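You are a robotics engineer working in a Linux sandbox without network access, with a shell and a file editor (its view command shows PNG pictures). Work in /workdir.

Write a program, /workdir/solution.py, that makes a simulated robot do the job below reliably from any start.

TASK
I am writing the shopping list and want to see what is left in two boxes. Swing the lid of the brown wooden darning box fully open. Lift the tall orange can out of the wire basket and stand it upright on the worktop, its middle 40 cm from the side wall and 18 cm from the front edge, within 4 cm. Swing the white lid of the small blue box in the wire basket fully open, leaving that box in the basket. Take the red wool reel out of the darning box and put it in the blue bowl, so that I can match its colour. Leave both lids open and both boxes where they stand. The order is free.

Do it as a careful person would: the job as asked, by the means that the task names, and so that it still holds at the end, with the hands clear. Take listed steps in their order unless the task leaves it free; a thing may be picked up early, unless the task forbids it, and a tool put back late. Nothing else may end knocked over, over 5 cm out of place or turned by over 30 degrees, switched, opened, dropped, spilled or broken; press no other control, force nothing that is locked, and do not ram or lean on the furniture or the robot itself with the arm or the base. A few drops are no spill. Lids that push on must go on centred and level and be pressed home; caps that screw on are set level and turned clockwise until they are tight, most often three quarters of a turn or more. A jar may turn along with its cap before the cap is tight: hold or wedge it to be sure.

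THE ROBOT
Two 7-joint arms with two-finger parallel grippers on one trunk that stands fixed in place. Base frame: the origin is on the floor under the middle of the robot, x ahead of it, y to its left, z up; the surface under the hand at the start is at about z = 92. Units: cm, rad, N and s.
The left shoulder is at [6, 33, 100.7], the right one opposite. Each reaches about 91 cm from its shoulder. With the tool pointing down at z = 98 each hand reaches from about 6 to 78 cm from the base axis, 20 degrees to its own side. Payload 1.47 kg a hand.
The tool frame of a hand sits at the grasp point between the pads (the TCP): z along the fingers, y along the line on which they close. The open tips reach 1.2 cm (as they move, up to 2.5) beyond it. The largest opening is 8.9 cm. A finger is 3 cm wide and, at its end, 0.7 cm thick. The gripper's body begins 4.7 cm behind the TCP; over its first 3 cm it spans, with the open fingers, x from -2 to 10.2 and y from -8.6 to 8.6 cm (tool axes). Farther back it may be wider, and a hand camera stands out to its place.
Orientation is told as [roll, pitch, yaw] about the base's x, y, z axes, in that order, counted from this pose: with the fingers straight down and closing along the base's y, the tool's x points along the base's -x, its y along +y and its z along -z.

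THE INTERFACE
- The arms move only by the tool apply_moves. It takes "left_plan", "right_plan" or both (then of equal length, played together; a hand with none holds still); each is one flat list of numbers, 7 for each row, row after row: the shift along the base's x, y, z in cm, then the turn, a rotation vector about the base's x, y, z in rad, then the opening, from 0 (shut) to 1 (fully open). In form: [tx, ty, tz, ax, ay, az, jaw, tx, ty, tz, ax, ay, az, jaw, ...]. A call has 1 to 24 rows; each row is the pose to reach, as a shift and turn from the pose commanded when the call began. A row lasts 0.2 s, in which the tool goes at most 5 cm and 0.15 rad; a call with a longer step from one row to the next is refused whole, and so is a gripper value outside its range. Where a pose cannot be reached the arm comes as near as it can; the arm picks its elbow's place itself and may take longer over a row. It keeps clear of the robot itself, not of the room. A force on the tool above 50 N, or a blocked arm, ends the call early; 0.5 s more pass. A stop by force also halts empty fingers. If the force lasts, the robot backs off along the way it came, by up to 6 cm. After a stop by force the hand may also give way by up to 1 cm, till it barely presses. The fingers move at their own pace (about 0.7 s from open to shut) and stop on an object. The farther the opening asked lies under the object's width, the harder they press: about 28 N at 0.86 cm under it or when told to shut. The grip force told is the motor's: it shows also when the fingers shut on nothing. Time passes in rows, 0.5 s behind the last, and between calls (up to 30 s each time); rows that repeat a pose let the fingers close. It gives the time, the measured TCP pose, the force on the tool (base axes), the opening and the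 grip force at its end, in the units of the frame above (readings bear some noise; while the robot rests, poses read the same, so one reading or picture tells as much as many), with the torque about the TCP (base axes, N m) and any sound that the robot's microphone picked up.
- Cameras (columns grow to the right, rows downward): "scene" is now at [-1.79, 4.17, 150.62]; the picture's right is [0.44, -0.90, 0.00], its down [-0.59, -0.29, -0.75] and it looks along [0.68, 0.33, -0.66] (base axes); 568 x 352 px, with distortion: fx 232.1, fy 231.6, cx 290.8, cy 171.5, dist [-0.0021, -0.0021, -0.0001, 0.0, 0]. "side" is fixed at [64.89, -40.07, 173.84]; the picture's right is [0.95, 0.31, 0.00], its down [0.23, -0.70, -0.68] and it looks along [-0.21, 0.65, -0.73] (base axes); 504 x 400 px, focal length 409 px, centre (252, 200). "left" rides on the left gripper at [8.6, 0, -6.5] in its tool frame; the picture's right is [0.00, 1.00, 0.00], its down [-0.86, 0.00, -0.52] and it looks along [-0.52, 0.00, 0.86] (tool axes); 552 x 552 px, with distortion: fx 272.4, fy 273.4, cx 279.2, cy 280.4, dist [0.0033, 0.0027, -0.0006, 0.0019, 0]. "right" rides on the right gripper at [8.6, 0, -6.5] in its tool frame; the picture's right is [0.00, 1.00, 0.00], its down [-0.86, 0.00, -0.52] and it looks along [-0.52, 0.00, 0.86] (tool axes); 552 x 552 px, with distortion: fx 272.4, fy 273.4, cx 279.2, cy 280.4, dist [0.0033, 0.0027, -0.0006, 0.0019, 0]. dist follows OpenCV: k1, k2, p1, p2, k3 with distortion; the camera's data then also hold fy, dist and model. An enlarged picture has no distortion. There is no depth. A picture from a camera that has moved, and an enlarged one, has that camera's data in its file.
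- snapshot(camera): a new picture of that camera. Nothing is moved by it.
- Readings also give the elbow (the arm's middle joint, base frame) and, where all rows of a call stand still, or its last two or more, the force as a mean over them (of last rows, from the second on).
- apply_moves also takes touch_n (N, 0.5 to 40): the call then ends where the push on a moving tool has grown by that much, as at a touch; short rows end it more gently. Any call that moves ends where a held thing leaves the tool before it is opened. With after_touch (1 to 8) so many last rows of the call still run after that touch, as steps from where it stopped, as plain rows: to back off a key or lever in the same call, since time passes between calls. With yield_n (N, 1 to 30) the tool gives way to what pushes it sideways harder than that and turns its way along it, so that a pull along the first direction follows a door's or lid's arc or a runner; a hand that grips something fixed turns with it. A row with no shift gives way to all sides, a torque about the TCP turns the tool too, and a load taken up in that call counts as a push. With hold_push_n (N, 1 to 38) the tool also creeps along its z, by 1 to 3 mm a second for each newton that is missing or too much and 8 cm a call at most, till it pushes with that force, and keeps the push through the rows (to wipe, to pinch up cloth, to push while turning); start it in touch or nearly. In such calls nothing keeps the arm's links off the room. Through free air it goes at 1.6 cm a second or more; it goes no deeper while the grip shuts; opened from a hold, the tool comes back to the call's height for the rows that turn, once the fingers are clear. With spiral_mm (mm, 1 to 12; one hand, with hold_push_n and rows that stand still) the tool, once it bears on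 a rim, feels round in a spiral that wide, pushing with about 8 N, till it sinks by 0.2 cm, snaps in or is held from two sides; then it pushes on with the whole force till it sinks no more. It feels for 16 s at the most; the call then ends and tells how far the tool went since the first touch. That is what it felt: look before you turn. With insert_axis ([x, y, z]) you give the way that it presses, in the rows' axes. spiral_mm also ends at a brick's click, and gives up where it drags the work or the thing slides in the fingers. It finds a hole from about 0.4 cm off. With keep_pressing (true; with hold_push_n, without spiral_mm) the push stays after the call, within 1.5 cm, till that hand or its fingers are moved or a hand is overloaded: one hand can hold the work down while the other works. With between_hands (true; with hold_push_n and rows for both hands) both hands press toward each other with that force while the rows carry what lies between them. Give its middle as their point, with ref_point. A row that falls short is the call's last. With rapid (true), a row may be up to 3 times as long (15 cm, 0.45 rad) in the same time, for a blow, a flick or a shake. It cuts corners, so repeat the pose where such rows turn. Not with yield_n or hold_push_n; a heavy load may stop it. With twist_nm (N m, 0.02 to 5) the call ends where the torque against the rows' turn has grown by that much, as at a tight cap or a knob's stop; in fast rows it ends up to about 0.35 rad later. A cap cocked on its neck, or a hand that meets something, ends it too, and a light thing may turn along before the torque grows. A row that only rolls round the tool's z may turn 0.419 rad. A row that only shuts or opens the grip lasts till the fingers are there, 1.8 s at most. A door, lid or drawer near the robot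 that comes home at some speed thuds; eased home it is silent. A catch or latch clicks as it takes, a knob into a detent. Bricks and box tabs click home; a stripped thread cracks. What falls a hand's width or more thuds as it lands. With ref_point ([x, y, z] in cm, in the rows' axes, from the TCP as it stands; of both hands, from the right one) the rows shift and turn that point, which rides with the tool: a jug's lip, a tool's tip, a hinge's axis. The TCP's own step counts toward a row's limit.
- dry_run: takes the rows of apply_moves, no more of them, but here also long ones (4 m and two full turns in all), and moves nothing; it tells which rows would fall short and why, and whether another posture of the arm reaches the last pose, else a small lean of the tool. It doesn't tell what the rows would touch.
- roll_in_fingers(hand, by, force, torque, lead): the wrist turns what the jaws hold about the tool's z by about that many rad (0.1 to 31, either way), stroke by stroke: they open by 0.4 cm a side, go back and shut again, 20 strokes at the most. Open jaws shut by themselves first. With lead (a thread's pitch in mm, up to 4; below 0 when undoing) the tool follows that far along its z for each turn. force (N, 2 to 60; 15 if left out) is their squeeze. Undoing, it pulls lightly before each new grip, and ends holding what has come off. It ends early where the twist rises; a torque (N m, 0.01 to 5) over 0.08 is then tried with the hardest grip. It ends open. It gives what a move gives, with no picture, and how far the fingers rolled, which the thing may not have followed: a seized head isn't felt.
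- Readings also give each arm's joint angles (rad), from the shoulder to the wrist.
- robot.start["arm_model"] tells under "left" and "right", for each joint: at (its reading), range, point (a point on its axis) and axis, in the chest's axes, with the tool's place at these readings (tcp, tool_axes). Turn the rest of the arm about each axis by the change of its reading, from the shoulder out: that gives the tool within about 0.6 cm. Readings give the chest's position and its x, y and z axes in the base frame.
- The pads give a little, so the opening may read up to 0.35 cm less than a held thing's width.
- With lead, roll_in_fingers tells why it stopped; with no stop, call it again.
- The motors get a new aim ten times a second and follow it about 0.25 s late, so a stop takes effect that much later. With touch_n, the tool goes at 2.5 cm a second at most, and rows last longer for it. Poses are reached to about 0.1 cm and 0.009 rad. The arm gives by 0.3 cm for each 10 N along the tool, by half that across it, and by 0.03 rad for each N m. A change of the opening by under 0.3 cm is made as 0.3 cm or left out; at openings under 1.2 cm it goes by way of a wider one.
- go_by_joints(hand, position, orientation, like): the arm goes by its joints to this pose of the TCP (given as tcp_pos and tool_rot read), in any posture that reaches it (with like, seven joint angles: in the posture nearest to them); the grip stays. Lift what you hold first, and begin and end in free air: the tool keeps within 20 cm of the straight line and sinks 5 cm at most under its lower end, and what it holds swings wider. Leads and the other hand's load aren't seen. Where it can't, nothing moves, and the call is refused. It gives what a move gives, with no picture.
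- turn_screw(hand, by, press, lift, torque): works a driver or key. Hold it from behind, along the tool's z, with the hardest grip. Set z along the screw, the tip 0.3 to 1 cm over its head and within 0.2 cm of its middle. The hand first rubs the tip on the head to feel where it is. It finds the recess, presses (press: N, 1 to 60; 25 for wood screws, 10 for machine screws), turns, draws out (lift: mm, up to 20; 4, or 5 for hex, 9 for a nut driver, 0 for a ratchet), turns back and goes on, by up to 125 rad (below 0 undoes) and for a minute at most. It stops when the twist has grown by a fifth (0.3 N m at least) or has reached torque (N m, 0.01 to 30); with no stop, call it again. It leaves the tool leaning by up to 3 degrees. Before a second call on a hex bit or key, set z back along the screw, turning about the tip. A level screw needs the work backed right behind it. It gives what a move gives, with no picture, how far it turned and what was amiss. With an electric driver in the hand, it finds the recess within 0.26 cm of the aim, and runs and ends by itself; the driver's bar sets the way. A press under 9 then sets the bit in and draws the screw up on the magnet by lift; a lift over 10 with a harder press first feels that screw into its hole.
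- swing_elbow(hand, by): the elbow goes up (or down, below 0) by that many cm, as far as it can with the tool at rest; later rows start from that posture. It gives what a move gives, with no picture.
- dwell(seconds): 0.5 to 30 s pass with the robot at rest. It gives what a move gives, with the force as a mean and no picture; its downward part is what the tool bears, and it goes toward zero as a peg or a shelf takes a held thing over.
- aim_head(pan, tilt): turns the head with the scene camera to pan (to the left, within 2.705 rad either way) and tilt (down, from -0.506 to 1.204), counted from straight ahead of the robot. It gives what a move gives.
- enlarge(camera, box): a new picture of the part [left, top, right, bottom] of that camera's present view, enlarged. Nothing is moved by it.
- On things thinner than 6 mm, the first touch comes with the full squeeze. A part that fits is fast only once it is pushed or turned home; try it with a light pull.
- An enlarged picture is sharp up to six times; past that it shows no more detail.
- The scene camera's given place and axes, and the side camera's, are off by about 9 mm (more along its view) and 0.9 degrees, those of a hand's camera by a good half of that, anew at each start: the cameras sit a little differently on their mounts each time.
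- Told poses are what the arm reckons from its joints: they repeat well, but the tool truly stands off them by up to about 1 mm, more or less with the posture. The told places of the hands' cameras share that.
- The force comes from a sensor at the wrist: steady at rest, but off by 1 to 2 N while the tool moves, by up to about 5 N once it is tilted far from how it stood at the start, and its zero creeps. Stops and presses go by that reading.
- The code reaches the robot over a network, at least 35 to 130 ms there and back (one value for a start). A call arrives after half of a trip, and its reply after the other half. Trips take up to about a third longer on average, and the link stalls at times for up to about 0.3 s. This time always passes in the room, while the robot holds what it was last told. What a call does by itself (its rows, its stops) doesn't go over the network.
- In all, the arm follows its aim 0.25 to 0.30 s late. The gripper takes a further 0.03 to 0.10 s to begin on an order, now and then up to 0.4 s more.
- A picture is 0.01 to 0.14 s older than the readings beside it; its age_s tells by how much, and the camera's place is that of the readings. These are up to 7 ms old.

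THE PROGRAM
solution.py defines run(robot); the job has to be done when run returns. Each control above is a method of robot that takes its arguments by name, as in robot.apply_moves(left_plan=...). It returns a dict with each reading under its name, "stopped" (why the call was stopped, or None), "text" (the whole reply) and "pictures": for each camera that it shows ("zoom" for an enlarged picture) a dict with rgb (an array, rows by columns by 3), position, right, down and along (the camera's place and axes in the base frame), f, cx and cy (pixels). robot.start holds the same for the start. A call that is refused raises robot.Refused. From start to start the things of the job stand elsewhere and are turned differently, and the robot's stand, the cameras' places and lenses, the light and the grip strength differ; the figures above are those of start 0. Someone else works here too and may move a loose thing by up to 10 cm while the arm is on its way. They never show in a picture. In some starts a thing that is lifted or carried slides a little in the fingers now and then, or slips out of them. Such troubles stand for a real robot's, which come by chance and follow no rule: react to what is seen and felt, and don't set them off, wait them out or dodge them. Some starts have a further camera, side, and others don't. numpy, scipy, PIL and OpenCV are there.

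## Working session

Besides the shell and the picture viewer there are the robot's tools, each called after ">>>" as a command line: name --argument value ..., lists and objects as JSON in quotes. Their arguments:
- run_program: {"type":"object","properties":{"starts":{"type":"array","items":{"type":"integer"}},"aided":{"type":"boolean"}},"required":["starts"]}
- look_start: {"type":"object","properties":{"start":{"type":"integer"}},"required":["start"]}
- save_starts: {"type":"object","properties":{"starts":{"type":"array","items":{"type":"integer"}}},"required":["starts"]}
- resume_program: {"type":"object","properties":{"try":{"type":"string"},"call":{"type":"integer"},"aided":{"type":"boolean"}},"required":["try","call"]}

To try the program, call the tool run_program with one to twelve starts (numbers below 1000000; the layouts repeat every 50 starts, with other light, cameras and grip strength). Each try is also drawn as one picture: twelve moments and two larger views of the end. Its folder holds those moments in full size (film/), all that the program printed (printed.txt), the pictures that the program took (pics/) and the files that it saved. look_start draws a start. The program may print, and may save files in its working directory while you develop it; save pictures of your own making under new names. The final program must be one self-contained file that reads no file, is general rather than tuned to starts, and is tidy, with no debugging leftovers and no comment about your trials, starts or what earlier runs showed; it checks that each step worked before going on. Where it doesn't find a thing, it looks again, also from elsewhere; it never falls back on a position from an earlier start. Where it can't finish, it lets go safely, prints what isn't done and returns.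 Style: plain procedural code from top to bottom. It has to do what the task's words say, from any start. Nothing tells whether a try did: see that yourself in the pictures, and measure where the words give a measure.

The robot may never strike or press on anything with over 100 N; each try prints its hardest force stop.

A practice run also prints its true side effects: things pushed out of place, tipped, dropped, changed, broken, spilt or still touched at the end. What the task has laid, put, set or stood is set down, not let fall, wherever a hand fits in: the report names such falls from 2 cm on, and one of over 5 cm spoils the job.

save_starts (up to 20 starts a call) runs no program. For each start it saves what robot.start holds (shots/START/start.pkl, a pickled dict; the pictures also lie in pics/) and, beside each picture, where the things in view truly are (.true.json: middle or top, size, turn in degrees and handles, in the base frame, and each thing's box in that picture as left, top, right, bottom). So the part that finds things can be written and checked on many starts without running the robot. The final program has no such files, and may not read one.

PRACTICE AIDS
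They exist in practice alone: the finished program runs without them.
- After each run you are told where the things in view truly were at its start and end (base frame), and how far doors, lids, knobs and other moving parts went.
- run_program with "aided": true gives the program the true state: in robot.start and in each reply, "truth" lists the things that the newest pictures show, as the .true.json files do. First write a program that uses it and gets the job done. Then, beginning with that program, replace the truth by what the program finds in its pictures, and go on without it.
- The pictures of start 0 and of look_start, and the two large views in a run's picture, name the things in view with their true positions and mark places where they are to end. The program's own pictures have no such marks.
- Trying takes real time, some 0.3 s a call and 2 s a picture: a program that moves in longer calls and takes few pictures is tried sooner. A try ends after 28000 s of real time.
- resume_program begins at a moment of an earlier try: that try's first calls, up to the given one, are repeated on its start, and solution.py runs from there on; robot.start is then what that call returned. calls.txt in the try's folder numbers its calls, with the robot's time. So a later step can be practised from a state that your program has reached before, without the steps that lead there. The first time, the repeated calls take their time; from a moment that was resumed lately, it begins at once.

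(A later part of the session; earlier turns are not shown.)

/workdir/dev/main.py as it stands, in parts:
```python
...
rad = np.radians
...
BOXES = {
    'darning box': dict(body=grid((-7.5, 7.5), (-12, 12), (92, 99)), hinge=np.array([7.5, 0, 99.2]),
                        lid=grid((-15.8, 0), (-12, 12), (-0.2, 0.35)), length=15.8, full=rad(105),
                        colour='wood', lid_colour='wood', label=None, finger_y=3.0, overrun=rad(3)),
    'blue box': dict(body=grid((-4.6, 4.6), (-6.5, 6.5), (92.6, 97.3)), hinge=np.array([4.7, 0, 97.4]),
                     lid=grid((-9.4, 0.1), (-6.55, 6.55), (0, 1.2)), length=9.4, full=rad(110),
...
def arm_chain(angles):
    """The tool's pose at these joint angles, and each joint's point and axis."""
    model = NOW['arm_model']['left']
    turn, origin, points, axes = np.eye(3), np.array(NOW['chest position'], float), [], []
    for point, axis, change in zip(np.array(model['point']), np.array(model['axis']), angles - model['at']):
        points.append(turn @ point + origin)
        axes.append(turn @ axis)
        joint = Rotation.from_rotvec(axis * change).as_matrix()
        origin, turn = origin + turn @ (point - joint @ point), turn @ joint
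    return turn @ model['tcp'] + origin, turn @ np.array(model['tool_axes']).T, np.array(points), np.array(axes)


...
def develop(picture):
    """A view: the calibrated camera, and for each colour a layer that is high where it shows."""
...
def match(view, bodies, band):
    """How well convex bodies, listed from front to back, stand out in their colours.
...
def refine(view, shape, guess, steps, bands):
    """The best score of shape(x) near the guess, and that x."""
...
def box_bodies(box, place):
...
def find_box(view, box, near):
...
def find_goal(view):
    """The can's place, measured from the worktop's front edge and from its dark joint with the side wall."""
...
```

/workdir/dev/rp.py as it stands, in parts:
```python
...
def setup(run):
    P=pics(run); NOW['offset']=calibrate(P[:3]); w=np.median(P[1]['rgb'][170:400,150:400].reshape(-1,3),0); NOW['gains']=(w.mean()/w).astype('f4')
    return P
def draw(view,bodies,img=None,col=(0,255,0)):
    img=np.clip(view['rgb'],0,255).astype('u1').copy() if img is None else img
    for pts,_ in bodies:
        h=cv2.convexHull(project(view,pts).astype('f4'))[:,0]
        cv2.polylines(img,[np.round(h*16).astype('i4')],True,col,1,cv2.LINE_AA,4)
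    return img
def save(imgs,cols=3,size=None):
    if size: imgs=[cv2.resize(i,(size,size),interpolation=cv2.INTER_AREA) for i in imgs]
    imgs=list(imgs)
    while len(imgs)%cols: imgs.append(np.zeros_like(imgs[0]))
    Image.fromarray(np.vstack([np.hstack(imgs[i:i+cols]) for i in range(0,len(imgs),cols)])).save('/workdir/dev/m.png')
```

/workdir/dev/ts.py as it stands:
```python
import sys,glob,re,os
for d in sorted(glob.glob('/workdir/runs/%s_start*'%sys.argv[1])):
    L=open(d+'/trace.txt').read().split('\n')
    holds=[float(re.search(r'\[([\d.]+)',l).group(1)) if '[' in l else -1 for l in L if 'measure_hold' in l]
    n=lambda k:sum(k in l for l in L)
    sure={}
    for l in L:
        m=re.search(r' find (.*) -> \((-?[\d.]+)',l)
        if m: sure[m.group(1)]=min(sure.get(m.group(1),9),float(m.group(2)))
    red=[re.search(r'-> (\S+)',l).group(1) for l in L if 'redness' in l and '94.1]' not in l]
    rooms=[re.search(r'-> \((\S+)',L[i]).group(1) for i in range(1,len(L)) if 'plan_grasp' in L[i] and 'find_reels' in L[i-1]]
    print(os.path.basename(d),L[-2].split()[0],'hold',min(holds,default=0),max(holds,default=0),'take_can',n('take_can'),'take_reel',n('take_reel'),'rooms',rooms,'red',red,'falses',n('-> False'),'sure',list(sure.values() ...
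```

>>> run_program --starts '[51,52,53,56,57,58,61,62,65,66,67,68]'

```text
start 51: the program ran to its end; ended at 214 s after 153 calls; force stops 0; side effects: none; picture: runs/018_start51/film.png
truly, at the start (base frame, cm): darning box lid middle [48.5, 13.0, 99.4], turned to -0.0 degrees (shut 0.0, open 105.0); deodorant can middle [76.5, 57.1, 102.5], turned -40.0 degrees; corner worktop top [55.0, 25.0, 92.0], turned -90.0 degrees; cotton bud box lid middle [69.0, 63.9, 99.9], turned to 24.3 degrees (shut 0.0, open 110.0); wool bowl top [62.9, 33.0, 92.5], turned -90.0 degrees; darning box middle [48.9, 13.0, 95.5], turned -90.0 degrees
truly, at the end (base frame, cm): darning box lid middle [58.8, 12.9, 106.7], turned to 105.0 degrees (shut 0.0, open 105.0); deodorant can middle [49.9, 34.7, 102.1], turned -28.0 degrees; corner worktop top [55.0, 25.0, 92.0], turned -90.0 degrees; cotton bud box lid middle [75.5, 64.0, 101.6], turned to 110.0 degrees (shut 0.0, open 110.0); darning wool reel middle [62.9, 32.9, 93.3], turned -105.0 degrees; wool bowl top [62.9, 33.0, 92.5], turned -90.0 degrees; deodorant can button middle [49.9, 34.7, 113.0], slid to -0.0 (shut 0.0, open 0.3); darning box middle [49.1, 13.0, 95.5], turned -90.0 degrees; darning wool reel middle [45.9, 15.6, 93.3], turned 58.0 degrees; darning wool reel middle [45.9, 10.2, 93.3], turned -19.0 degrees; darning wool reel middle [52.2, 15.6, 93.3], turned -122.0 degrees; darning wool reel middle [52.3, 10.4, 93.3], turned -14.0 degrees; darning wool reel middle [45.8, 21.4, 93.3], turned -123.0 degrees; darning wool reel middle [52.3, 21.3, 93.3], turned -41.0 degrees; darning wool reel middle [52.2, 4.5, 93.3], turned -140.0 degrees; wool bowl middle [62.9, 33.0, 94.0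], turned -90.0 degrees
truly, parts that move: darning box lid turns from 0 (shut) to 105 (open) degrees: -0 at the start, -0 to 105 on the way, 105 at the end; cotton bud box lid turns from 0 (shut) to 110 (open) degrees: 24.3 at the start, 24.3 to 110 on the way, 110 at the end; deodorant can button slides from 0 (shut) to 3 (open) mm: -0 at the start, -0 to -0 on the way, -0 at the end; hand soap bottle pump slides from 0 (shut) to 13 (open) mm: -0 at the start, -0 to -0 on the way, -0 at the end; air freshener can button slides from 0 (shut) to 3 (open) mm: -0 at the start, -0 to -0 on the way, -0 at the end
Done.

start 52: the program ran to its end; ended at 165 s after 133 calls; force stops 0; side effects: none; picture: runs/018_start52/film.png
truly, at the start (base frame, cm): darning box lid middle [36.1, 3.0, 99.4], turned to -0.0 degrees (shut 0.0, open 105.0); deodorant can middle [64.1, 47.1, 102.5], turned -40.0 degrees; corner worktop top [45.0, 15.0, 92.0], turned -90.0 degrees; cotton bud box lid middle [56.6, 53.9, 99.9], turned to 24.3 degrees (shut 0.0, open 110.0); wool bowl top [50.5, 23.0, 92.5], turned -90.0 degrees; darning box middle [36.5, 3.0, 95.5], turned -90.0 degrees; deodorant can button middle [64.1, 47.1, 113.4], slid to -0.0 (shut 0.0, open 0.3); wool bowl middle [50.5, 23.0, 94.0], turned -90.0 degrees
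truly, at the end (base frame, cm): darning box lid middle [46.4, 2.9, 106.7], turned to 105.0 degrees (shut 0.0, open 105.0); deodorant can middle [40.4, 24.5, 102.1], turned -28.0 degrees; corner worktop top [45.0, 15.0, 92.0], turned -90.0 degrees; cotton bud box lid middle [63.1, 54.0, 101.6], turned to 110.0 degrees (shut 0.0, open 110.0); darning wool reel middle [50.5, 23.2, 93.3], turned -104.0 degrees; wool bowl top [50.5, 23.0, 92.5], turned -90.0 degrees; deodorant can button middle [40.4, 24.5, 113.0], slid to -0.0 (shut 0.0, open 0.3); darning box middle [36.7, 3.0, 95.5], turned -90.0 degrees; darning wool reel middle [33.5, 5.6, 93.3], turned 58.0 degrees; darning wool reel middle [33.5, 0.1, 93.3], turned -19.0 degrees; darning wool reel middle [39.8, 5.5, 93.3], turned -122.0 degrees; darning wool reel middle [39.9, 0.4, 93.3], turned -14.0 degrees; darning wool reel middle [33.3, 11.4, 93.3], turned -123.0 degrees; darning wool reel middle [39.9, 11.3, 93.3], turned -41.0 degrees; darning wool reel middle [39.8, -5.5, 93.3], turned -140.0 degrees; wool bowl middle [50.5, 23.0, 94.0], turned -90.0 degrees
truly, parts that move: darning box lid turns from 0 (shut) to 105 (open) degrees: -0 at the start, -0 to 105 on the way, 105 at the end; cotton bud box lid turns from 0 (shut) to 110 (open) degrees: 24.3 at the start, 24.3 to 110 on the way, 110 at the end; deodorant can button slides from 0 (shut) to 3 (open) mm: -0 at the start, -0 to -0 on the way, -0 at the end; air freshener can button slides from 0 (shut) to 3 (open) mm: -0 at the start, -0 to -0 on the way, -0 at the end; hand soap bottle pump slides from 0 (shut) to 13 (open) mm: -0 at the start, -0 to -0 on the way, -0 at the end
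Done.

start 53: the program ran to its end; ended at 191 s after 143 calls; force stops 0; side effects: none; picture: runs/018_start53/film.png
truly, at the start (base frame, cm): darning box lid middle [51.6, 0.5, 99.4], turned to -0.0 degrees (shut 0.0, open 105.0); deodorant can middle [79.6, 44.6, 102.5], turned -40.0 degrees; corner worktop top [50.0, 20.0, 92.0], turned -90.0 degrees; cotton bud box lid middle [72.1, 51.4, 99.9], turned to 24.3 degrees (shut 0.0, open 110.0); wool bowl top [66.0, 20.5, 92.5], turned -90.0 degrees; darning box middle [52.0, 0.5, 95.5], turned -90.0 degrees
truly, at the end (base frame, cm): darning box lid middle [62.0, 0.4, 106.7], turned to 105.0 degrees (shut 0.0, open 105.0); deodorant can middle [44.7, 30.1, 102.1], turned -28.0 degrees; corner worktop top [50.0, 20.0, 92.0], turned -90.0 degrees; cotton bud box lid middle [78.7, 51.5, 101.6], turned to 110.0 degrees (shut 0.0, open 110.0); darning wool reel middle [65.8, 20.5, 93.3], turned -104.0 degrees; wool bowl top [66.0, 20.5, 92.5], turned -90.0 degrees; darning box middle [52.2, 0.5, 95.5], turned -90.0 degrees; deodorant can button middle [44.7, 30.1, 113.0], slid to -0.0 (shut 0.0, open 0.3); darning wool reel middle [49.1, 3.0, 93.3], turned 58.0 degrees; darning wool reel middle [49.0, -2.4, 93.3], turned -19.0 degrees; darning wool reel middle [55.4, 3.0, 93.3], turned -122.0 degrees; darning wool reel middle [55.4, -2.2, 93.3], turned -14.0 degrees; darning wool reel middle [48.9, 8.8, 93.3], turned -123.0 degrees; darning wool reel middle [55.5, 8.8, 93.3], turned -41.0 degrees; darning wool reel middle [55.3, -8.0, 93.3], turned -140.0 degrees; hand soap bottle pump middle [85.2, 2.3, 108.4], slid to -0.0 (shut 0.0, open 1.3)
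truly, parts that move: darning box lid turns from 0 (shut) to 105 (open) degrees: -0 at the start, -0 to 105 on the way, 105 at the end; cotton bud box lid turns from 0 (shut) to 110 (open) degrees: 24.3 at the start, 24.3 to 110 on the way, 110 at the end; deodorant can button slides from 0 (shut) to 3 (open) mm: -0 at the start, -0 to -0 on the way, -0 at the end; hand soap bottle pump slides from 0 (shut) to 13 (open) mm: -0 at the start, -0 to -0 on the way, -0 at the end; tap lever turns from 0 (shut) to 28 (open) degrees: -0 at the start, -0 to -0 on the way, -0 at the end; air freshener can button slides from 0 (shut) to 3 (open) mm: -0 at the start, -0 to -0 on the way, -0 at the end
Done.

start 56: the program ran to its end; ended at 185 s after 141 calls; force stops 0; side effects: none; picture: runs/018_start56/film.png
truly, at the start (base frame, cm): darning box lid middle [51.6, -2.0, 99.4], turned to -0.0 degrees (shut 0.0, open 105.0); deodorant can middle [79.6, 42.1, 102.5], turned -40.0 degrees; corner worktop top [50.0, 20.0, 92.0], turned -90.0 degrees; cotton bud box lid middle [72.1, 48.9, 99.9], turned to 24.3 degrees (shut 0.0, open 110.0); wool bowl top [66.0, 18.0, 92.5], turned -90.0 degrees; darning box middle [52.0, -2.0, 95.5], turned -90.0 degrees
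truly, at the end (base frame, cm): darning box lid middle [62.0, -2.0, 106.7], turned to 105.0 degrees (shut 0.0, open 105.0); deodorant can middle [44.9, 30.0, 102.1], turned -28.0 degrees; corner worktop top [50.0, 20.0, 92.0], turned -90.0 degrees; cotton bud box lid middle [78.6, 49.0, 101.6], turned to 110.0 degrees (shut 0.0, open 110.0); darning wool reel middle [66.0, 18.1, 93.3], turned -104.0 degrees; wool bowl top [66.0, 18.0, 92.5], turned -90.0 degrees; darning box middle [52.2, -2.0, 95.5], turned -90.0 degrees; darning wool reel middle [49.1, 0.5, 93.3], turned 58.0 degrees; darning wool reel middle [49.1, -4.9, 93.3], turned -19.0 degrees; darning wool reel middle [55.4, 0.5, 93.3], turned -122.0 degrees; darning wool reel middle [55.5, -4.6, 93.3], turned -14.0 degrees; darning wool reel middle [48.9, 6.3, 93.3], turned -123.0 degrees; darning wool reel middle [55.4, 6.3, 93.3], turned -41.0 degrees; darning wool reel middle [55.4, -10.5, 93.3], turned -140.0 degrees; deodorant can button middle [44.9, 30.0, 113.0], slid to -0.0 (shut 0.0, open 0.3); hand soap bottle pump middle [85.2, 2.3, 108.4], slid to -0.0 (shut 0.0, open 1.3)
truly, parts that move: darning box lid turns from 0 (shut) to 105 (open) degrees: -0 at the start, -0 to 105 on the way, 105 at the end; cotton bud box lid turns from 0 (shut) to 110 (open) degrees: 24.3 at the start, 24.3 to 110 on the way, 110 at the end; deodorant can button slides from 0 (shut) to 3 (open) mm: -0 at the start, -0 to -0 on the way, -0 at the end; hand soap bottle pump slides from 0 (shut) to 13 (open) mm: -0 at the start, -0 to -0 on the way, -0 at the end; tap lever turns from 0 (shut) to 28 (open) degrees: -0 at the start, -0 to -0 on the way, -0 at the end; tap spout turns from 0 (shut) to -70 (open) degrees: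 0 at the start, 0 to 0 on the way, 0 at the end; air freshener can button slides from 0 (shut) to 3 (open) mm: -0 at the start, -0 to -0 on the way, -0 at the end
Done.

start 57: the program ran to its end; ended at 184 s after 147 calls; force stops 0; side effects: none; picture: runs/018_start57/film.png
truly, at the start (base frame, cm): darning box lid middle [51.5, 13.0, 99.4], turned to -0.0 degrees (shut 0.0, open 105.0); deodorant can middle [79.5, 57.1, 102.5], turned -40.0 degrees; corner worktop top [55.0, 25.0, 92.0], turned -90.0 degrees; cotton bud box lid middle [72.0, 63.9, 99.9], turned to 24.3 degrees (shut 0.0, open 110.0); wool bowl top [65.9, 33.0, 92.5], turned -90.0 degrees; darning box middle [51.9, 13.0, 95.5], turned -90.0 degrees
truly, at the end (base frame, cm): darning box lid middle [61.8, 13.0, 106.7], turned to 105.0 degrees (shut 0.0, open 105.0); deodorant can middle [50.0, 34.4, 102.1], turned -28.0 degrees; corner worktop top [55.0, 25.0, 92.0], turned -90.0 degrees; cotton bud box lid middle [78.6, 64.0, 101.6], turned to 110.0 degrees (shut 0.0, open 110.0); darning wool reel middle [66.2, 33.2, 93.3], turned -103.0 degrees; wool bowl top [65.9, 33.0, 92.5], turned -90.0 degrees; deodorant can button middle [50.0, 34.4, 113.0], slid to -0.0 (shut 0.0, open 0.3); darning box middle [52.0, 13.0, 95.5], turned -90.0 degrees; darning wool reel middle [48.9, 15.6, 93.3], turned 58.0 degrees; darning wool reel middle [48.8, 10.2, 93.3], turned -19.0 degrees; darning wool reel middle [55.1, 15.6, 93.3], turned -122.0 degrees; darning wool reel middle [55.2, 10.4, 93.3], turned -14.0 degrees; darning wool reel middle [48.7, 21.4, 93.3], turned -123.0 degrees; darning wool reel middle [55.2, 21.4, 93.3], turned -41.0 degrees; darning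 wool reel middle [55.1, 4.5, 93.3], turned -140.0 degrees; wool bowl middle [65.9, 33.0, 94.0], turned -90.0 degrees
truly, parts that move: darning box lid turns from 0 (shut) to 105 (open) degrees: -0 at the start, -0 to 105 on the way, 105 at the end; cotton bud box lid turns from 0 (shut) to 110 (open) degrees: 24.3 at the start, 24.3 to 110 on the way, 110 at the end; deodorant can button slides from 0 (shut) to 3 (open) mm: -0 at the start, -0 to -0 on the way, -0 at the end; hand soap bottle pump slides from 0 (shut) to 13 (open) mm: -0 at the start, -0 to -0 on the way, -0 at the end; air freshener can button slides from 0 (shut) to 3 (open) mm: -0 at the start, -0 to -0 on the way, -0 at the end
Done.

start 58: the program ran to its end; ended at 187 s after 142 calls; force stops 0; side effects: none; picture: runs/018_start58/film.png
truly, at the start (base frame, cm): darning box lid middle [37.0, 3.0, 99.4], turned to -0.0 degrees (shut 0.0, open 105.0); deodorant can middle [65.0, 47.1, 102.5], turned -40.0 degrees; corner worktop top [45.0, 15.0, 92.0], turned -90.0 degrees; cotton bud box lid middle [57.5, 53.9, 99.9], turned to 24.3 degrees (shut 0.0, open 110.0); wool bowl top [51.4, 23.0, 92.5], turned -90.0 degrees; darning box middle [37.4, 3.0, 95.5], turned -90.0 degrees; wool bowl middle [51.4, 23.0, 94.0], turned -90.0 degrees
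truly, at the end (base frame, cm): darning box lid middle [47.3, 3.0, 106.7], turned to 105.0 degrees (shut 0.0, open 105.0); deodorant can middle [40.1, 24.6, 102.1], turned -22.0 degrees; corner worktop top [45.0, 15.0, 92.0], turned -90.0 degrees; cotton bud box lid middle [64.0, 54.0, 101.6], turned to 110.0 degrees (shut 0.0, open 110.0); darning wool reel middle [51.4, 23.1, 93.3], turned -102.0 degrees; wool bowl top [51.4, 23.0, 92.5], turned -90.0 degrees; deodorant can button middle [40.1, 24.6, 113.0], slid to -0.0 (shut 0.0, open 0.3); darning box middle [37.5, 3.0, 95.5], turned -90.0 degrees; darning wool reel middle [34.4, 5.6, 93.3], turned 58.0 degrees; darning wool reel middle [34.3, 0.4, 93.3], turned -19.0 degrees; darning wool reel middle [40.7, 5.6, 93.3], turned -122.0 degrees; darning wool reel middle [40.8, 0.4, 93.3], turned -14.0 degrees; darning wool reel middle [34.2, 11.4, 93.3], turned -123.0 degrees; darning wool reel middle [40.8, 11.3, 93.3], turned -41.0 degrees; darning wool reel middle [40.6, -5.5, 93.3], turned -140.0 degrees; wool bowl middle [51.4, 23.0, 94.0], turned -90.0 degrees
truly, parts that move: darning box lid turns from 0 (shut) to 105 (open) degrees: -0 at the start, -0 to 105 on the way, 105 at the end; cotton bud box lid turns from 0 (shut) to 110 (open) degrees: 24.3 at the start, 24.3 to 110 on the way, 110 at the end; deodorant can button slides from 0 (shut) to 3 (open) mm: -0 at the start, -0 to -0 on the way, -0 at the end; air freshener can button slides from 0 (shut) to 3 (open) mm: -0 at the start, -0 to -0 on the way, -0 at the end; hand soap bottle pump slides from 0 (shut) to 13 (open) mm: -0 at the start, -0 to -0 on the way, -0 at the end
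Done.

start 61: the program ran to its end; ended at 198 s after 150 calls; force stops 0; side effects: none; picture: runs/018_start61/film.png
truly, at the start (base frame, cm): darning box lid middle [51.6, 10.3, 99.4], turned to -0.0 degrees (shut 0.0, open 105.0); deodorant can middle [79.6, 54.4, 102.5], turned -40.0 degrees; corner worktop top [50.0, 20.0, 92.0], turned -90.0 degrees; cotton bud box lid middle [72.1, 61.2, 99.9], turned to 24.3 degrees (shut 0.0, open 110.0); wool bowl top [66.0, 30.3, 92.5], turned -90.0 degrees; darning box middle [52.0, 10.3, 95.5], turned -90.0 degrees
truly, at the end (base frame, cm): darning box lid middle [62.0, 10.2, 106.7], turned to 105.0 degrees (shut 0.0, open 105.0); deodorant can middle [44.7, 29.3, 102.1], turned -19.0 degrees; corner worktop top [50.0, 20.0, 92.0], turned -90.0 degrees; cotton bud box lid middle [78.6, 61.3, 101.6], turned to 110.0 degrees (shut 0.0, open 110.0); darning wool reel middle [66.2, 30.3, 93.3], turned -104.0 degrees; wool bowl top [66.0, 30.3, 92.5], turned -90.0 degrees; deodorant can button middle [44.7, 29.3, 113.0], slid to -0.0 (shut 0.0, open 0.3); darning box middle [52.2, 10.3, 95.5], turned -90.0 degrees; darning wool reel middle [49.1, 12.9, 93.3], turned 58.0 degrees; darning wool reel middle [49.0, 7.5, 93.3], turned -19.0 degrees; darning wool reel middle [55.4, 12.8, 93.3], turned -122.0 degrees; darning wool reel middle [55.4, 7.7, 93.3], turned -14.0 degrees; darning wool reel middle [48.9, 18.7, 93.3], turned -123.0 degrees; darning wool reel middle [55.4, 18.6, 93.3], turned -41.0 degrees; darning wool reel middle [55.3, 1.8, 93.3], turned -140.0 degrees; hand soap bottle pump middle [85.2, 2.3, 108.4], slid to -0.0 (shut 0.0, open 1.3)
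truly, parts that move: darning box lid turns from 0 (shut) to 105 (open) degrees: -0 at the start, -0 to 105 on the way, 105 at the end; cotton bud box lid turns from 0 (shut) to 110 (open) degrees: 24.3 at the start, 24.3 to 110 on the way, 110 at the end; deodorant can button slides from 0 (shut) to 3 (open) mm: -0 at the start, -0 to -0 on the way, -0 at the end; hand soap bottle pump slides from 0 (shut) to 13 (open) mm: -0 at the start, -0 to -0 on the way, -0 at the end; air freshener can button slides from 0 (shut) to 3 (open) mm: -0 at the start, -0 to -0 on the way, -0 at the end
Done.

start 62: the program ran to its end; ended at 167 s after 131 calls; force stops 0; side effects: none; picture: runs/018_start62/film.png
truly, at the start (base frame, cm): darning box lid middle [51.6, 3.2, 99.4], turned to -0.0 degrees (shut 0.0, open 105.0); deodorant can middle [79.6, 47.3, 102.5], turned -40.0 degrees; corner worktop top [50.0, 25.0, 92.0], turned -90.0 degrees; cotton bud box lid middle [72.1, 54.1, 99.9], turned to 24.3 degrees (shut 0.0, open 110.0); wool bowl top [66.0, 23.2, 92.5], turned -90.0 degrees; darning box middle [52.0, 3.2, 95.5], turned -90.0 degrees
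truly, at the end (base frame, cm): darning box lid middle [61.9, 3.2, 106.7], turned to 105.0 degrees (shut 0.0, open 105.0); deodorant can middle [44.8, 35.6, 102.1], turned -27.0 degrees; corner worktop top [50.0, 25.0, 92.0], turned -90.0 degrees; cotton bud box lid middle [78.6, 54.2, 101.6], turned to 110.0 degrees (shut 0.0, open 110.0); darning wool reel middle [66.0, 23.4, 93.3], turned -103.0 degrees; wool bowl top [66.0, 23.2, 92.5], turned -90.0 degrees; darning box middle [52.1, 3.2, 95.5], turned -90.0 degrees; darning wool reel middle [49.0, 5.8, 93.3], turned 58.0 degrees; darning wool reel middle [49.0, 0.4, 93.3], turned -19.0 degrees; darning wool reel middle [55.3, 5.7, 93.3], turned -122.0 degrees; darning wool reel middle [55.4, 0.6, 93.3], turned -14.0 degrees; darning wool reel middle [48.8, 11.6, 93.3], turned -123.0 degrees; darning wool reel middle [55.4, 11.5, 93.3], turned -41.0 degrees; darning wool reel middle [55.2, -5.3, 93.3], turned -140.0 degrees; deodorant can button middle [44.8, 35.6, 113.0], slid to -0.0 (shut 0.0, open 0.3); hand soap bottle pump middle [85.2, 7.3, 108.4], slid to -0.0 (shut 0.0, open 1.3)
truly, parts that move: darning box lid turns from 0 (shut) to 105 (open) degrees: -0 at the start, -0 to 105 on the way, 105 at the end; cotton bud box lid turns from 0 (shut) to 110 (open) degrees: 24.3 at the start, 24.3 to 110 on the way, 110 at the end; deodorant can button slides from 0 (shut) to 3 (open) mm: -0 at the start, -0 to -0 on the way, -0 at the end; hand soap bottle pump slides from 0 (shut) to 13 (open) mm: -0 at the start, -0 to -0 on the way, -0 at the end; tap lever turns from 0 (shut) to 28 (open) degrees: -0 at the start, -0 to -0 on the way, -0 at the end; tap spout turns from 0 (shut) to -70 (open) degrees: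 0 at the start, 0 to 0 on the way, 0 at the end; air freshener can button slides from 0 (shut) to 3 (open) mm: -0 at the start, -0 to -0 on the way, -0 at the end
Done.

start 65: the program ran to its end; ended at 203 s after 152 calls; force stops 0; side effects: none; picture: runs/018_start65/film.png
truly, at the start (base frame, cm): darning box lid middle [40.7, 3.0, 99.4], turned to -0.0 degrees (shut 0.0, open 105.0); deodorant can middle [68.7, 47.1, 102.5], turned -40.0 degrees; corner worktop top [45.0, 15.0, 92.0], turned -90.0 degrees; cotton bud box lid middle [61.2, 53.9, 99.9], turned to 24.3 degrees (shut 0.0, open 110.0); wool bowl top [55.1, 23.0, 92.5], turned -90.0 degrees; darning box middle [41.1, 3.0, 95.5], turned -90.0 degrees; deodorant can button middle [68.7, 47.1, 113.4], slid to -0.0 (shut 0.0, open 0.3)
truly, at the end (base frame, cm): darning box lid middle [51.0, 3.0, 106.7], turned to 105.0 degrees (shut 0.0, open 105.0); deodorant can middle [39.9, 25.0, 102.1], turned -28.0 degrees; corner worktop top [45.0, 15.0, 92.0], turned -90.0 degrees; cotton bud box lid middle [67.7, 54.0, 101.6], turned to 110.0 degrees (shut 0.0, open 110.0); darning wool reel middle [55.0, 23.0, 93.3], turned -104.0 degrees; wool bowl top [55.1, 23.0, 92.5], turned -90.0 degrees; deodorant can button middle [39.9, 25.0, 113.0], slid to -0.0 (shut 0.0, open 0.3); darning box middle [41.2, 3.0, 95.5], turned -90.0 degrees; darning wool reel middle [38.1, 5.6, 93.3], turned 58.0 degrees; darning wool reel middle [38.1, 0.1, 93.3], turned -19.0 degrees; darning wool reel middle [44.4, 5.5, 93.3], turned -122.0 degrees; darning wool reel middle [44.5, 0.4, 93.3], turned -14.0 degrees; darning wool reel middle [37.9, 11.3, 93.3], turned -123.0 degrees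; darning wool reel middle [44.4, 11.3, 93.3], turned -41.0 degrees; darning wool reel middle [44.4, -5.5, 93.3], turned -140.0 degrees; wool bowl middle [55.1, 23.0, 94.0], turned -90.0 degrees
truly, parts that move: darning box lid turns from 0 (shut) to 105 (open) degrees: -0 at the start, -0 to 105 on the way, 105 at the end; cotton bud box lid turns from 0 (shut) to 110 (open) degrees: 24.3 at the start, 24.3 to 110 on the way, 110 at the end; deodorant can button slides from 0 (shut) to 3 (open) mm: -0 at the start, -0 to -0 on the way, -0 at the end; air freshener can button slides from 0 (shut) to 3 (open) mm: -0 at the start, -0 to -0 on the way, -0 at the end; hand soap bottle pump slides from 0 (shut) to 13 (open) mm: -0 at the start, -0 to -0 on the way, -0 at the end
Done.

start 66: the program ran to its end; ended at 191 s after 148 calls; force stops 0; side effects: none; picture: runs/018_start66/film.png
truly, at the start (base frame, cm): darning box lid middle [50.0, 8.0, 99.4], turned to -0.0 degrees (shut 0.0, open 105.0); deodorant can middle [78.0, 52.1, 102.5], turned -40.0 degrees; corner worktop top [55.0, 20.0, 92.0], turned -90.0 degrees; cotton bud box lid middle [70.5, 58.9, 99.9], turned to 24.3 degrees (shut 0.0, open 110.0); wool bowl top [64.4, 28.0, 92.5], turned -90.0 degrees; darning box middle [50.4, 8.0, 95.5], turned -90.0 degrees
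truly, at the end (base frame, cm): darning box lid middle [60.3, 7.9, 106.7], turned to 105.0 degrees (shut 0.0, open 105.0); deodorant can middle [49.9, 29.9, 102.1], turned -23.0 degrees; corner worktop top [55.0, 20.0, 92.0], turned -90.0 degrees; cotton bud box lid middle [77.0, 59.0, 101.6], turned to 110.0 degrees (shut 0.0, open 110.0); darning wool reel middle [64.3, 28.1, 93.3], turned -103.0 degrees; wool bowl top [64.4, 28.0, 92.5], turned -90.0 degrees; deodorant can button middle [49.9, 29.9, 113.0], slid to -0.0 (shut 0.0, open 0.3); darning box middle [50.6, 8.0, 95.5], turned -90.0 degrees; darning wool reel middle [47.4, 10.6, 93.3], turned 58.0 degrees; darning wool reel middle [47.4, 5.2, 93.3], turned -19.0 degrees; darning wool reel middle [53.7, 10.5, 93.3], turned -122.0 degrees; darning wool reel middle [53.8, 5.3, 93.3], turned -14.0 degrees; darning wool reel middle [47.3, 16.4, 93.3], turned -123.0 degrees; darning wool reel middle [53.8, 16.3, 93.3], turned -41.0 degrees; darning wool reel middle [53.7, -0.5, 93.3], turned -140.0 degrees; wool bowl middle [64.4, 28.0, 94.0], turned -90.0 degrees
truly, parts that move: darning box lid turns from 0 (shut) to 105 (open) degrees: -0 at the start, -0 to 105 on the way, 105 at the end; cotton bud box lid turns from 0 (shut) to 110 (open) degrees: 24.3 at the start, 24.2 to 110 on the way, 110 at the end; deodorant can button slides from 0 (shut) to 3 (open) mm: -0 at the start, -0 to -0 on the way, -0 at the end; hand soap bottle pump slides from 0 (shut) to 13 (open) mm: -0 at the start, -0 to -0 on the way, -0 at the end; air freshener can button slides from 0 (shut) to 3 (open) mm: -0 at the start, -0 to -0 on the way, -0 at the end
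Done.

start 67: the program ran to its end; ended at 188 s after 147 calls; force stops 0; side effects: none; picture: runs/018_start67/film.png
truly, at the start (base frame, cm): darning box lid middle [46.6, -0.5, 99.4], turned to -0.0 degrees (shut 0.0, open 105.0); deodorant can middle [74.6, 43.6, 102.5], turned -40.0 degrees; corner worktop top [45.0, 15.0, 92.0], turned -90.0 degrees; cotton bud box lid middle [67.1, 50.4, 99.9], turned to 24.3 degrees (shut 0.0, open 110.0); wool bowl top [61.0, 19.5, 92.5], turned -90.0 degrees; darning box middle [47.0, -0.5, 95.5], turned -90.0 degrees
truly, at the end (base frame, cm): darning box lid middle [58.0, -0.8, 106.7], turned to 105.0 degrees (shut 0.0, open 105.0); deodorant can middle [40.5, 24.5, 102.1], turned -28.0 degrees; corner worktop top [45.0, 15.0, 92.0], turned -90.0 degrees; cotton bud box lid middle [73.7, 50.5, 101.6], turned to 110.0 degrees (shut 0.0, open 110.0); darning wool reel middle [61.0, 19.6, 93.3], turned -105.0 degrees; wool bowl top [61.0, 19.5, 92.5], turned -90.0 degrees; deodorant can button middle [40.5, 24.5, 113.0], slid to -0.0 (shut 0.0, open 0.3); darning box middle [48.3, -0.6, 95.5], turned -91.0 degrees; darning wool reel middle [45.2, 2.1, 93.3], turned 57.0 degrees; darning wool reel middle [45.0, -3.3, 93.3], turned -20.0 degrees; darning wool reel middle [51.5, 2.0, 93.3], turned -123.0 degrees; darning wool reel middle [51.4, -3.2, 93.3], turned -15.0 degrees; darning wool reel middle [45.1, 7.9, 93.3], turned -124.0 degrees; darning wool reel middle [51.6, 7.7, 93.3], turned -42.0 degrees; darning wool reel middle [51.2, -9.1, 93.3], turned -141.0 degrees; hand soap bottle pump middle [80.2, -2.7, 108.4], slid to -0.0 (shut 0.0, open 1.3)
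truly, parts that move: darning box lid turns from 0 (shut) to 105 (open) degrees: -0 at the start, -0 to 105 on the way, 105 at the end; cotton bud box lid turns from 0 (shut) to 110 (open) degrees: 24.3 at the start, 24.3 to 110 on the way, 110 at the end; deodorant can button slides from 0 (shut) to 3 (open) mm: -0 at the start, -0 to -0 on the way, -0 at the end; air freshener can button slides from 0 (shut) to 3 (open) mm: -0 at the start, -0 to -0 on the way, -0 at the end; hand soap bottle pump slides from 0 (shut) to 13 (open) mm: -0 at the start, -0 to -0 on the way, -0 at the end
Done.

start 68: the program ran to its end; ended at 164 s after 135 calls; force stops 0; side effects: none; picture: runs/018_start68/film.png
truly, at the start (base frame, cm): darning box lid middle [56.6, 3.8, 99.4], turned to -0.0 degrees (shut 0.0, open 105.0); deodorant can middle [84.6, 47.9, 102.5], turned -40.0 degrees; corner worktop top [55.0, 20.0, 92.0], turned -90.0 degrees; cotton bud box lid middle [77.1, 54.7, 99.9], turned to 24.3 degrees (shut 0.0, open 110.0); wool bowl top [71.0, 23.8, 92.5], turned -90.0 degrees; darning box middle [57.0, 3.8, 95.5], turned -90.0 degrees
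truly, at the end (base frame, cm): darning box lid middle [67.0, 3.7, 106.7], turned to 105.0 degrees (shut 0.0, open 105.0); deodorant can middle [50.0, 29.8, 102.1], turned -27.0 degrees; corner worktop top [55.0, 20.0, 92.0], turned -90.0 degrees; cotton bud box lid middle [83.6, 54.9, 101.6], turned to 110.0 degrees (shut 0.0, open 110.0); darning wool reel middle [71.0, 23.8, 93.3], turned -104.0 degrees; wool bowl top [71.0, 23.8, 92.5], turned -90.0 degrees; deodorant can button middle [50.0, 29.8, 113.0], slid to -0.0 (shut 0.0, open 0.3); darning box middle [57.2, 3.8, 95.5], turned -90.0 degrees; darning wool reel middle [54.1, 6.4, 93.3], turned 58.0 degrees; darning wool reel middle [54.1, 0.9, 93.3], turned -19.0 degrees; darning wool reel middle [60.4, 6.3, 93.3], turned -122.0 degrees; darning wool reel middle [60.5, 1.1, 93.3], turned -14.0 degrees; darning wool reel middle [54.0, 12.2, 93.3], turned -123.0 degrees; darning wool reel middle [60.3, -4.7, 93.3], turned -140.0 degrees; darning wool reel middle [60.5, 12.1, 93.3], turned -41.0 degrees; hand soap bottle pump middle [90.2, 2.3, 108.4], slid to -0.0 (shut 0.0, open 1.3)
truly, parts that move: darning box lid turns from 0 (shut) to 105 (open) degrees: -0 at the start, -0 to 105 on the way, 105 at the end; cotton bud box lid turns from 0 (shut) to 110 (open) degrees: 24.3 at the start, 24.3 to 110 on the way, 110 at the end; deodorant can button slides from 0 (shut) to 3 (open) mm: -0 at the start, -0 to -0 on the way, -0 at the end; hand soap bottle pump slides from 0 (shut) to 13 (open) mm: -0 at the start, -0 to -0 on the way, -0 at the end; air freshener can button slides from 0 (shut) to 3 (open) mm: -0 at the start, -0 to -0 on the way, -0 at the end
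Done.
```

```bash
cd /workdir; python dev/ts.py 018; sed -n 10,22p runs/018_start67/trace.txt; sed -n 10,22p runs/018_start68/trace.txt
```

```text
018_start51 214.0 hold 13.72 13.87 take_can 1 take_reel 1 rooms ['-0.52', '0.05', '0.06', '0.01'] red ['0.81'] falses 2 sure [1.76, 1.61, 2.17, 1.47, 3.51] Done.
018_start52 165.3 hold 13.59 13.82 take_can 1 take_reel 1 rooms ['-0.52', '0.10'] red ['1.21'] falses 2 sure [1.04, 1.46, 2.37, 1.36, 3.83] Done.
018_start53 191.2 hold 13.48 13.73 take_can 1 take_reel 1 rooms ['-0.52', '0.10', '0.25'] red ['0.76'] falses 2 sure [1.59, 1.72, 2.13, 1.53, 3.3] Done.
018_start56 184.7 hold 13.75 14.02 take_can 1 take_reel 1 rooms ['-0.52', '0.02', '0.19'] red ['1.03'] falses 2 sure [1.48, 1.56, 2.23, 1.47, 3.54] Done.
018_start57 184.4 hold 13.65 13.8 take_can 1 take_reel 1 rooms ['-0.52', '0.02', '0.14'] red ['0.80'] falses 2 sure [1.61, 1.36, 2.16, 1.54, 3.34] Done.
018_start58 187.2 hold 13.79 13.96 take_can 1 take_reel 1 rooms ['-0.52', '0.03', '0.16'] red ['1.12'] falses 2 sure [1.06, 1.46, 2.25, 1.31, 2.34] Done.
018_start61 198.3 hold 13.63 13.92 take_can 1 take_reel 1 rooms ['-0.52', '0.09', '0.11'] red ['0.91'] falses 2 sure [1.67, 1.56, 2.32, 1.61, 3.67] Done.
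018_start62 167.0 hold 13.67 13.81 take_can 1 take_reel 1 rooms ['-0.52', '0.17'] red ['0.89'] falses 2 sure [1.55, 1.7, 2.36, 1.49, 3.39] Done.
018_start65 203.1 hold 13.83 13.92 take_can 1 take_reel 1 rooms ['-0.52', '-0.02', '0.20'] red ['0.79'] falses 2 sure [1.05, 1.49, 2.27, 1.57, 0.17] Done.
018_start66 191.0 hold -1 13.88 take_can 2 take_reel 1 rooms ['-0.52', '0.18'] red ['0.87'] falses 3 sure [1.72, 1.51, 2.24, 1.4, 3.34] Done.
018_start67 188.0 hold 13.71 13.99 take_can 1 take_reel 1 rooms ['-0.52', '0.13'] red ['0.95'] falses 2 sure [1.31, 1.24, 2.15, 1.56, 2.69] Done.
018_start68 163.7 hold 13.77 13.96 take_can 1 take_reel 1 rooms ['-0.52', '0.23'] red ['0.90'] falses 2 sure [1.6, 1.46, 2.03, 1.52, 3.51] Done.
15.1 travel [41.35, -0.24, 122.0] err 0.14 q [ 0.9 -0.2  0.   1.7 -0.4  1.3  1. ] elbow [  5.  33. 130.] 
16.8 move [44.35, -0.24, 121.0] -> True  F [1.4, 0.2, -0.3] w 8.89  
16.8 travel [44.35, -0.24, 121.0] err 0.15 q [ 0.9 -0.1  0.   1.7 -0.4  1.3  0.9] elbow [  7.  32. 130.] 
16.8 find darning box -> (1.92 [47.32, -0.34, -0.0, 0.0]) 
19.9 travel [36.81, 2.68, 108.36] err 0.12 q [ 1.  -0.5 -0.   2.3 -0.7  1.  -0.2] elbow [  2.  40. 129.] 
22.9 move [37.81, 2.68, 100.86] -> True  F [1.7, 0.6, -0.2] w 4.24  
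23.9 move [39.76, 2.68, 100.86] -> True  F [-0.3, -0.1, -0.4] w 4.24  
28.9 move [59.11, 2.63, 115.93] -> True  F [0.3, 0.3, 0.2] w 4.24  
30.7 move [53.34, 2.61, 123.92] -> True  F [1.8, -0.1, -0.3] w 4.21  
33.4 travel [44.32, -0.33, 121.0] err 0.08 q [ 0.9 -0.1  0.   1.7 -0.4  1.3  0.9] elbow [  7.  32. 131.] 
35.0 find darning box -> (1.31 [48.54, 0.02, -0.0, 0.0]) 
37.9 travel [38.03, 3.04, 108.36] err 0.08 q [ 1.  -0.4 -0.   2.3 -0.7  1.  -0.2] elbow [  2.  40. 129.] 
40.9 move [39.03, 3.04, 100.86] -> True  F [1.7, 0.3, -0.3] w 4.24  
14.2 travel [54.09, 3.89, 121.0] err 0.05 q [ 0.6 -0.   0.1  1.5 -0.4  1.2  0.7] elbow [ 10.  30. 130.] 
14.2 find darning box -> (2.05 [57.19, 3.81, -0.0, 0.0]) 
17.0 travel [46.69, 6.84, 108.36] err 0.05 q [ 0.7 -0.4 -0.   2.3 -0.7  0.8 -0.5] elbow [  2.  37. 130.] 
20.0 move [47.69, 6.84, 100.86] -> True  F [0.2, -0.1, -0.1] w 4.2  
21.0 move [49.64, 6.83, 100.86] -> True  F [-0.9, -0.1, -0.4] w 4.25  
25.9 move [68.99, 6.78, 115.93] -> True  F [-1.3, 0.2, 0.8] w 4.25  
27.7 move [63.14, 6.82, 123.81] -> True  F [0.7, -0.2, -0.2] w 4.2  
30.4 travel [54.19, 3.82, 121.0] err 0.08 q [ 0.7 -0.  -0.   1.5 -0.4  1.2  0.7] elbow [ 10.  30. 130.] 
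32.0 find darning box -> (1.63 [57.49, 3.85, -0.01, 1.81]) 
33.5 move [54.49, 3.89, 121.0] -> True  F [0.2, -0.1, 0.2] w 8.88  
33.5 travel [54.49, 3.89, 121.0] err 0.09 q [ 0.7  0.  -0.   1.5 -0.3  1.2  0.7] elbow [ 10.  30. 130.] 
33.5 find darning box -> (1.60 [57.48, 3.85, -0.01, 1.81]) 
33.5 find_reels  -> [[60.3, -4.84, 94.1], [53.71, -4.76, 94.1], [53.98, 12.03, 94.1], [60.51, 11.97, 94.1], [60.45, 0.98, 94.1], [54.06, 0.81, 94.1], [54.14, 6.21, 94.1], [60.42, 6.16, 94.1]] 
```

```bash
cd /workdir; for s in 52 58 65; do grep -n "find darning\|find goal" runs/018_start$s/trace.txt; done; echo; grep -n -A70 take_can runs/018_start66/trace.txt | cut -c1-170 | awk '/measure_hold|False|find|take_can/' | tail -42 | cut -c1-200 | tr '\n' ';' | sed 's/measure_hold  ->//g'; ls runs/018_start67/film; sed -n 9,24p runs/018_start67/calls.txt | tr '\n' ';'
```

```text
5:9.2 find darning box -> (1.04 [38.07, 3.91, -0.13, 0.28]) (1.6s)
9:9.2 find goal -> (3.83 [40.21, 24.32]) 
11:15.5 find darning box -> (1.96 [36.55, 3.02, -0.0, 0.0]) 
18:33.3 find darning box -> (1.74 [36.74, 3.04, -0.0, 1.82]) 
21:34.8 find darning box -> (1.77 [36.73, 3.04, -0.01, 1.82]) 
136:163.2 find darning box -> (1.78 [36.73, 3.07, -0.0, 1.82]) 
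5:8.7 find darning box -> (1.06 [38.29, 4.02, -0.03, 0.16]) (1.5s)
9:8.7 find goal -> (2.34 [39.86, 24.68]) 
11:15.0 find darning box -> (1.93 [37.5, 3.43, -0.01, 0.0]) 
18:33.5 find darning box -> (1.68 [37.68, 3.45, -0.01, 1.82]) 
21:35.2 find darning box -> (1.65 [37.67, 3.49, -0.01, 1.82]) 
144:185.3 find darning box -> (1.67 [37.66, 3.45, -0.0, 1.82]) 
5:9.5 find darning box -> (1.05 [41.87, 4.0, -0.01, 0.16]) (1.5s)
9:9.5 find goal -> (0.74 [37.36, 25.09]) 
11:16.2 find darning box -> (2.24 [41.28, 3.12, -0.0, 0.0]) 
18:35.6 find darning box -> (1.62 [41.36, 3.16, -0.0, 1.83]) 
21:37.3 find darning box -> (1.57 [41.35, 3.17, -0.0, 1.83]) 
77:114.2 find goal -> (0.61 [40.04, 24.61]) 
79:116.3 find goal -> (0.17 [39.42, 2.27]) 
81:118.8 find goal -> (5.86 [39.92, 24.81]) 
155:201.2 find darning box -> (1.58 [41.37, 3.15, -0.0, 1.83]) 

72:99.4 take_can  -> True ;74-101.4  None ;75-104.1 move [77.81, 51.83, 104.51] -> False stopped in row 9 (left hand): the force on the tool changed by as much F [-0.9, 1.4, -1.4] w 4.45  ;79-111.6 find can -> (1.55 [78.06, 51.93]) ;81-113.6 find can -> (1.41 [78.07, 51.87]) ;83:117.3 take_can  -> True ;85-118.7  [13.85, 0.34] ;87-120.1  [13.81, 0.34] ;89-121.4  [13.82, 0.34] ;91-122.7  [13.84, 0.33] ;93-124.1  [13.75, 0.34] ;95-125.4  [13.79, 0.34] ;97-127.0  [13.84, 0.34] ;99-128.3  [13.79, 0.34] ;101-129.7  [13.85, 0.34] ;103-131.1  [13.77, 0.34] ;105-132.4  [13.85, 0.35] ;107-133.8  [13.81, 0.34] ;109-135.2  [13.83, 0.34] ;111-136.5  [13.84, 0.35] ;113-137.9  [13.79, 0.35] ;115-139.2  [13.87, 0.34] ;117-140.6  [13.59, 0.36] ;119-142.1  [13.57, 0.36] ;121-143.4  [13.54, 0.36] ;123-144.8  [13.64, 0.35] ;125-146.2  [13.84, 0.35] ;127-147.6  [13.88, 0.34] ;128-150.0 move [49.64, 29.54, 100.34] -> False stopped in row 8 (left hand): the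 force on the tool changed by as much F [-0.8, 1.9, -1.7] w 4.39  ;132-157.2 find can -> (1.45 [49.78, 29.79]) ;137-163.6 find blue box -> (2.46 [69.71, 58.84, 0.02, 0.44]) (1.0s);144-183.5 find blue box -> (2.29 [69.93, 58.9, 0.0, 1.92]) ;149-189.2 find darning box -> (1.77 [50.55, 8.18, -0.01, 1.83]) ;00_0s.png
01_15s.png
02_35s.png
03_47s.png
04_67s.png
05_79s.png
06_98s.png
07_110s.png
08_130s.png
09_145s.png
10_174s.png
11_188s.png
9 16.8 s apply_moves;10 16.9 s snapshot;11 19.9 s go_by_joints;12 21.5 s apply_moves;13 22.9 s apply_moves;14 23.9 s apply_moves;15 28.9 s apply_moves;16 30.7 s apply_moves;17 33.4 s go_by_joints;18 35.0 s apply_moves;19 35.0 s snapshot;20 37.9 s go_by_joints;21 39.5 s apply_moves;22 40.9 s apply_moves;23 41.9 s apply_moves;24 46.9 s apply_moves;
```

View /workdir/runs/018_start67/film.png

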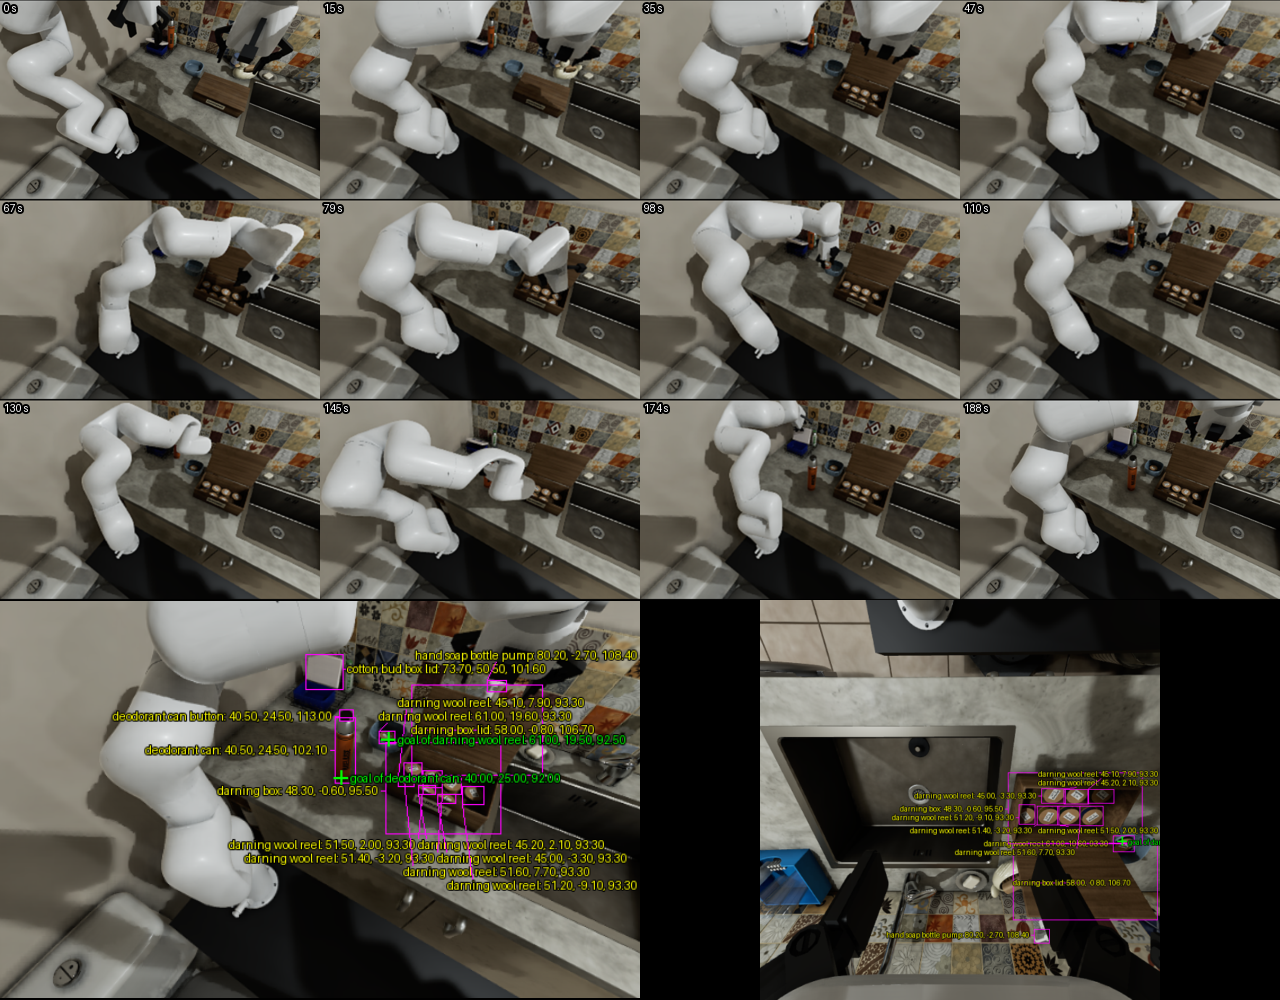

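```bash
cd /workdir/dev; cat > c2.py <<'EOF'
from rp import *
ims=[]
P=setup('018_start67'); box=BOXES['darning box']
v=develop(P[4]); sh=lambda p: box_bodies(box,p)
r=find_box(v,box,np.array([47.32,-.34,0,0])); print(P[4]['name'],r); im=draw(v,sh(r[1]))
r=refine(v,sh,np.array([47.3,-.4,0,1.83]),[1,1,.1,.15],(1,.4,.12)); print(r); ims.append(draw(v,sh(r[1]),im,(255,0,0)))
ims.append(np.repeat((v['wood']*255).astype('u1')[...,None],3,2))
for a in (0,25,105):
    print(a,[(round(match(v,sh([47.3,-.4,0,rad(a)]),b),2)) for b in (1.5,1,.4,.12)])
P=setup('018_start52'); v=develop(P[2]); r=find_box(v,box,None); print(r); ims.append(draw(v,sh(r[1])))
P=setup('018_start65'); v=develop(P[1]); print(find_goal(v)); ims.append(np.clip(v['rgb'],0,255).astype('u1'))
P=setup('018_start66'); i=[k for k,p in enumerate(P) if abs(p['position'][2]-121.9)<1][0]; print(P[i]['name'],P[i]['position'])
ims+= [P[i]['rgb'],P[i+3]['rgb']]
save(ims)
EOF
python c2.py
```

```text
024_left (np.float64(0.4313996732234955), array([48.54,  0.01, -0.  ,  0.  ]), 0.33)
(np.float64(0.5196101069450378), array([47.61, -0.33, -0.01,  1.82]))
0 [np.float32(0.5), np.float32(0.31), np.float32(0.17), np.float32(0.06)]
25 [np.float32(0.11), np.float32(0.08), np.float32(0.02), np.float32(0.0)]
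105 [np.float32(0.8), np.float32(0.78), np.float32(0.54), np.float32(0.22)]
(np.float64(0.3418302536010742), array([38.07,  3.91, -0.13,  0.28]), 0.33)
(np.float32(0.08918697), array([37.36, 25.09]), 0.12)
075_left [63.93, 34.51, 121.42]
```

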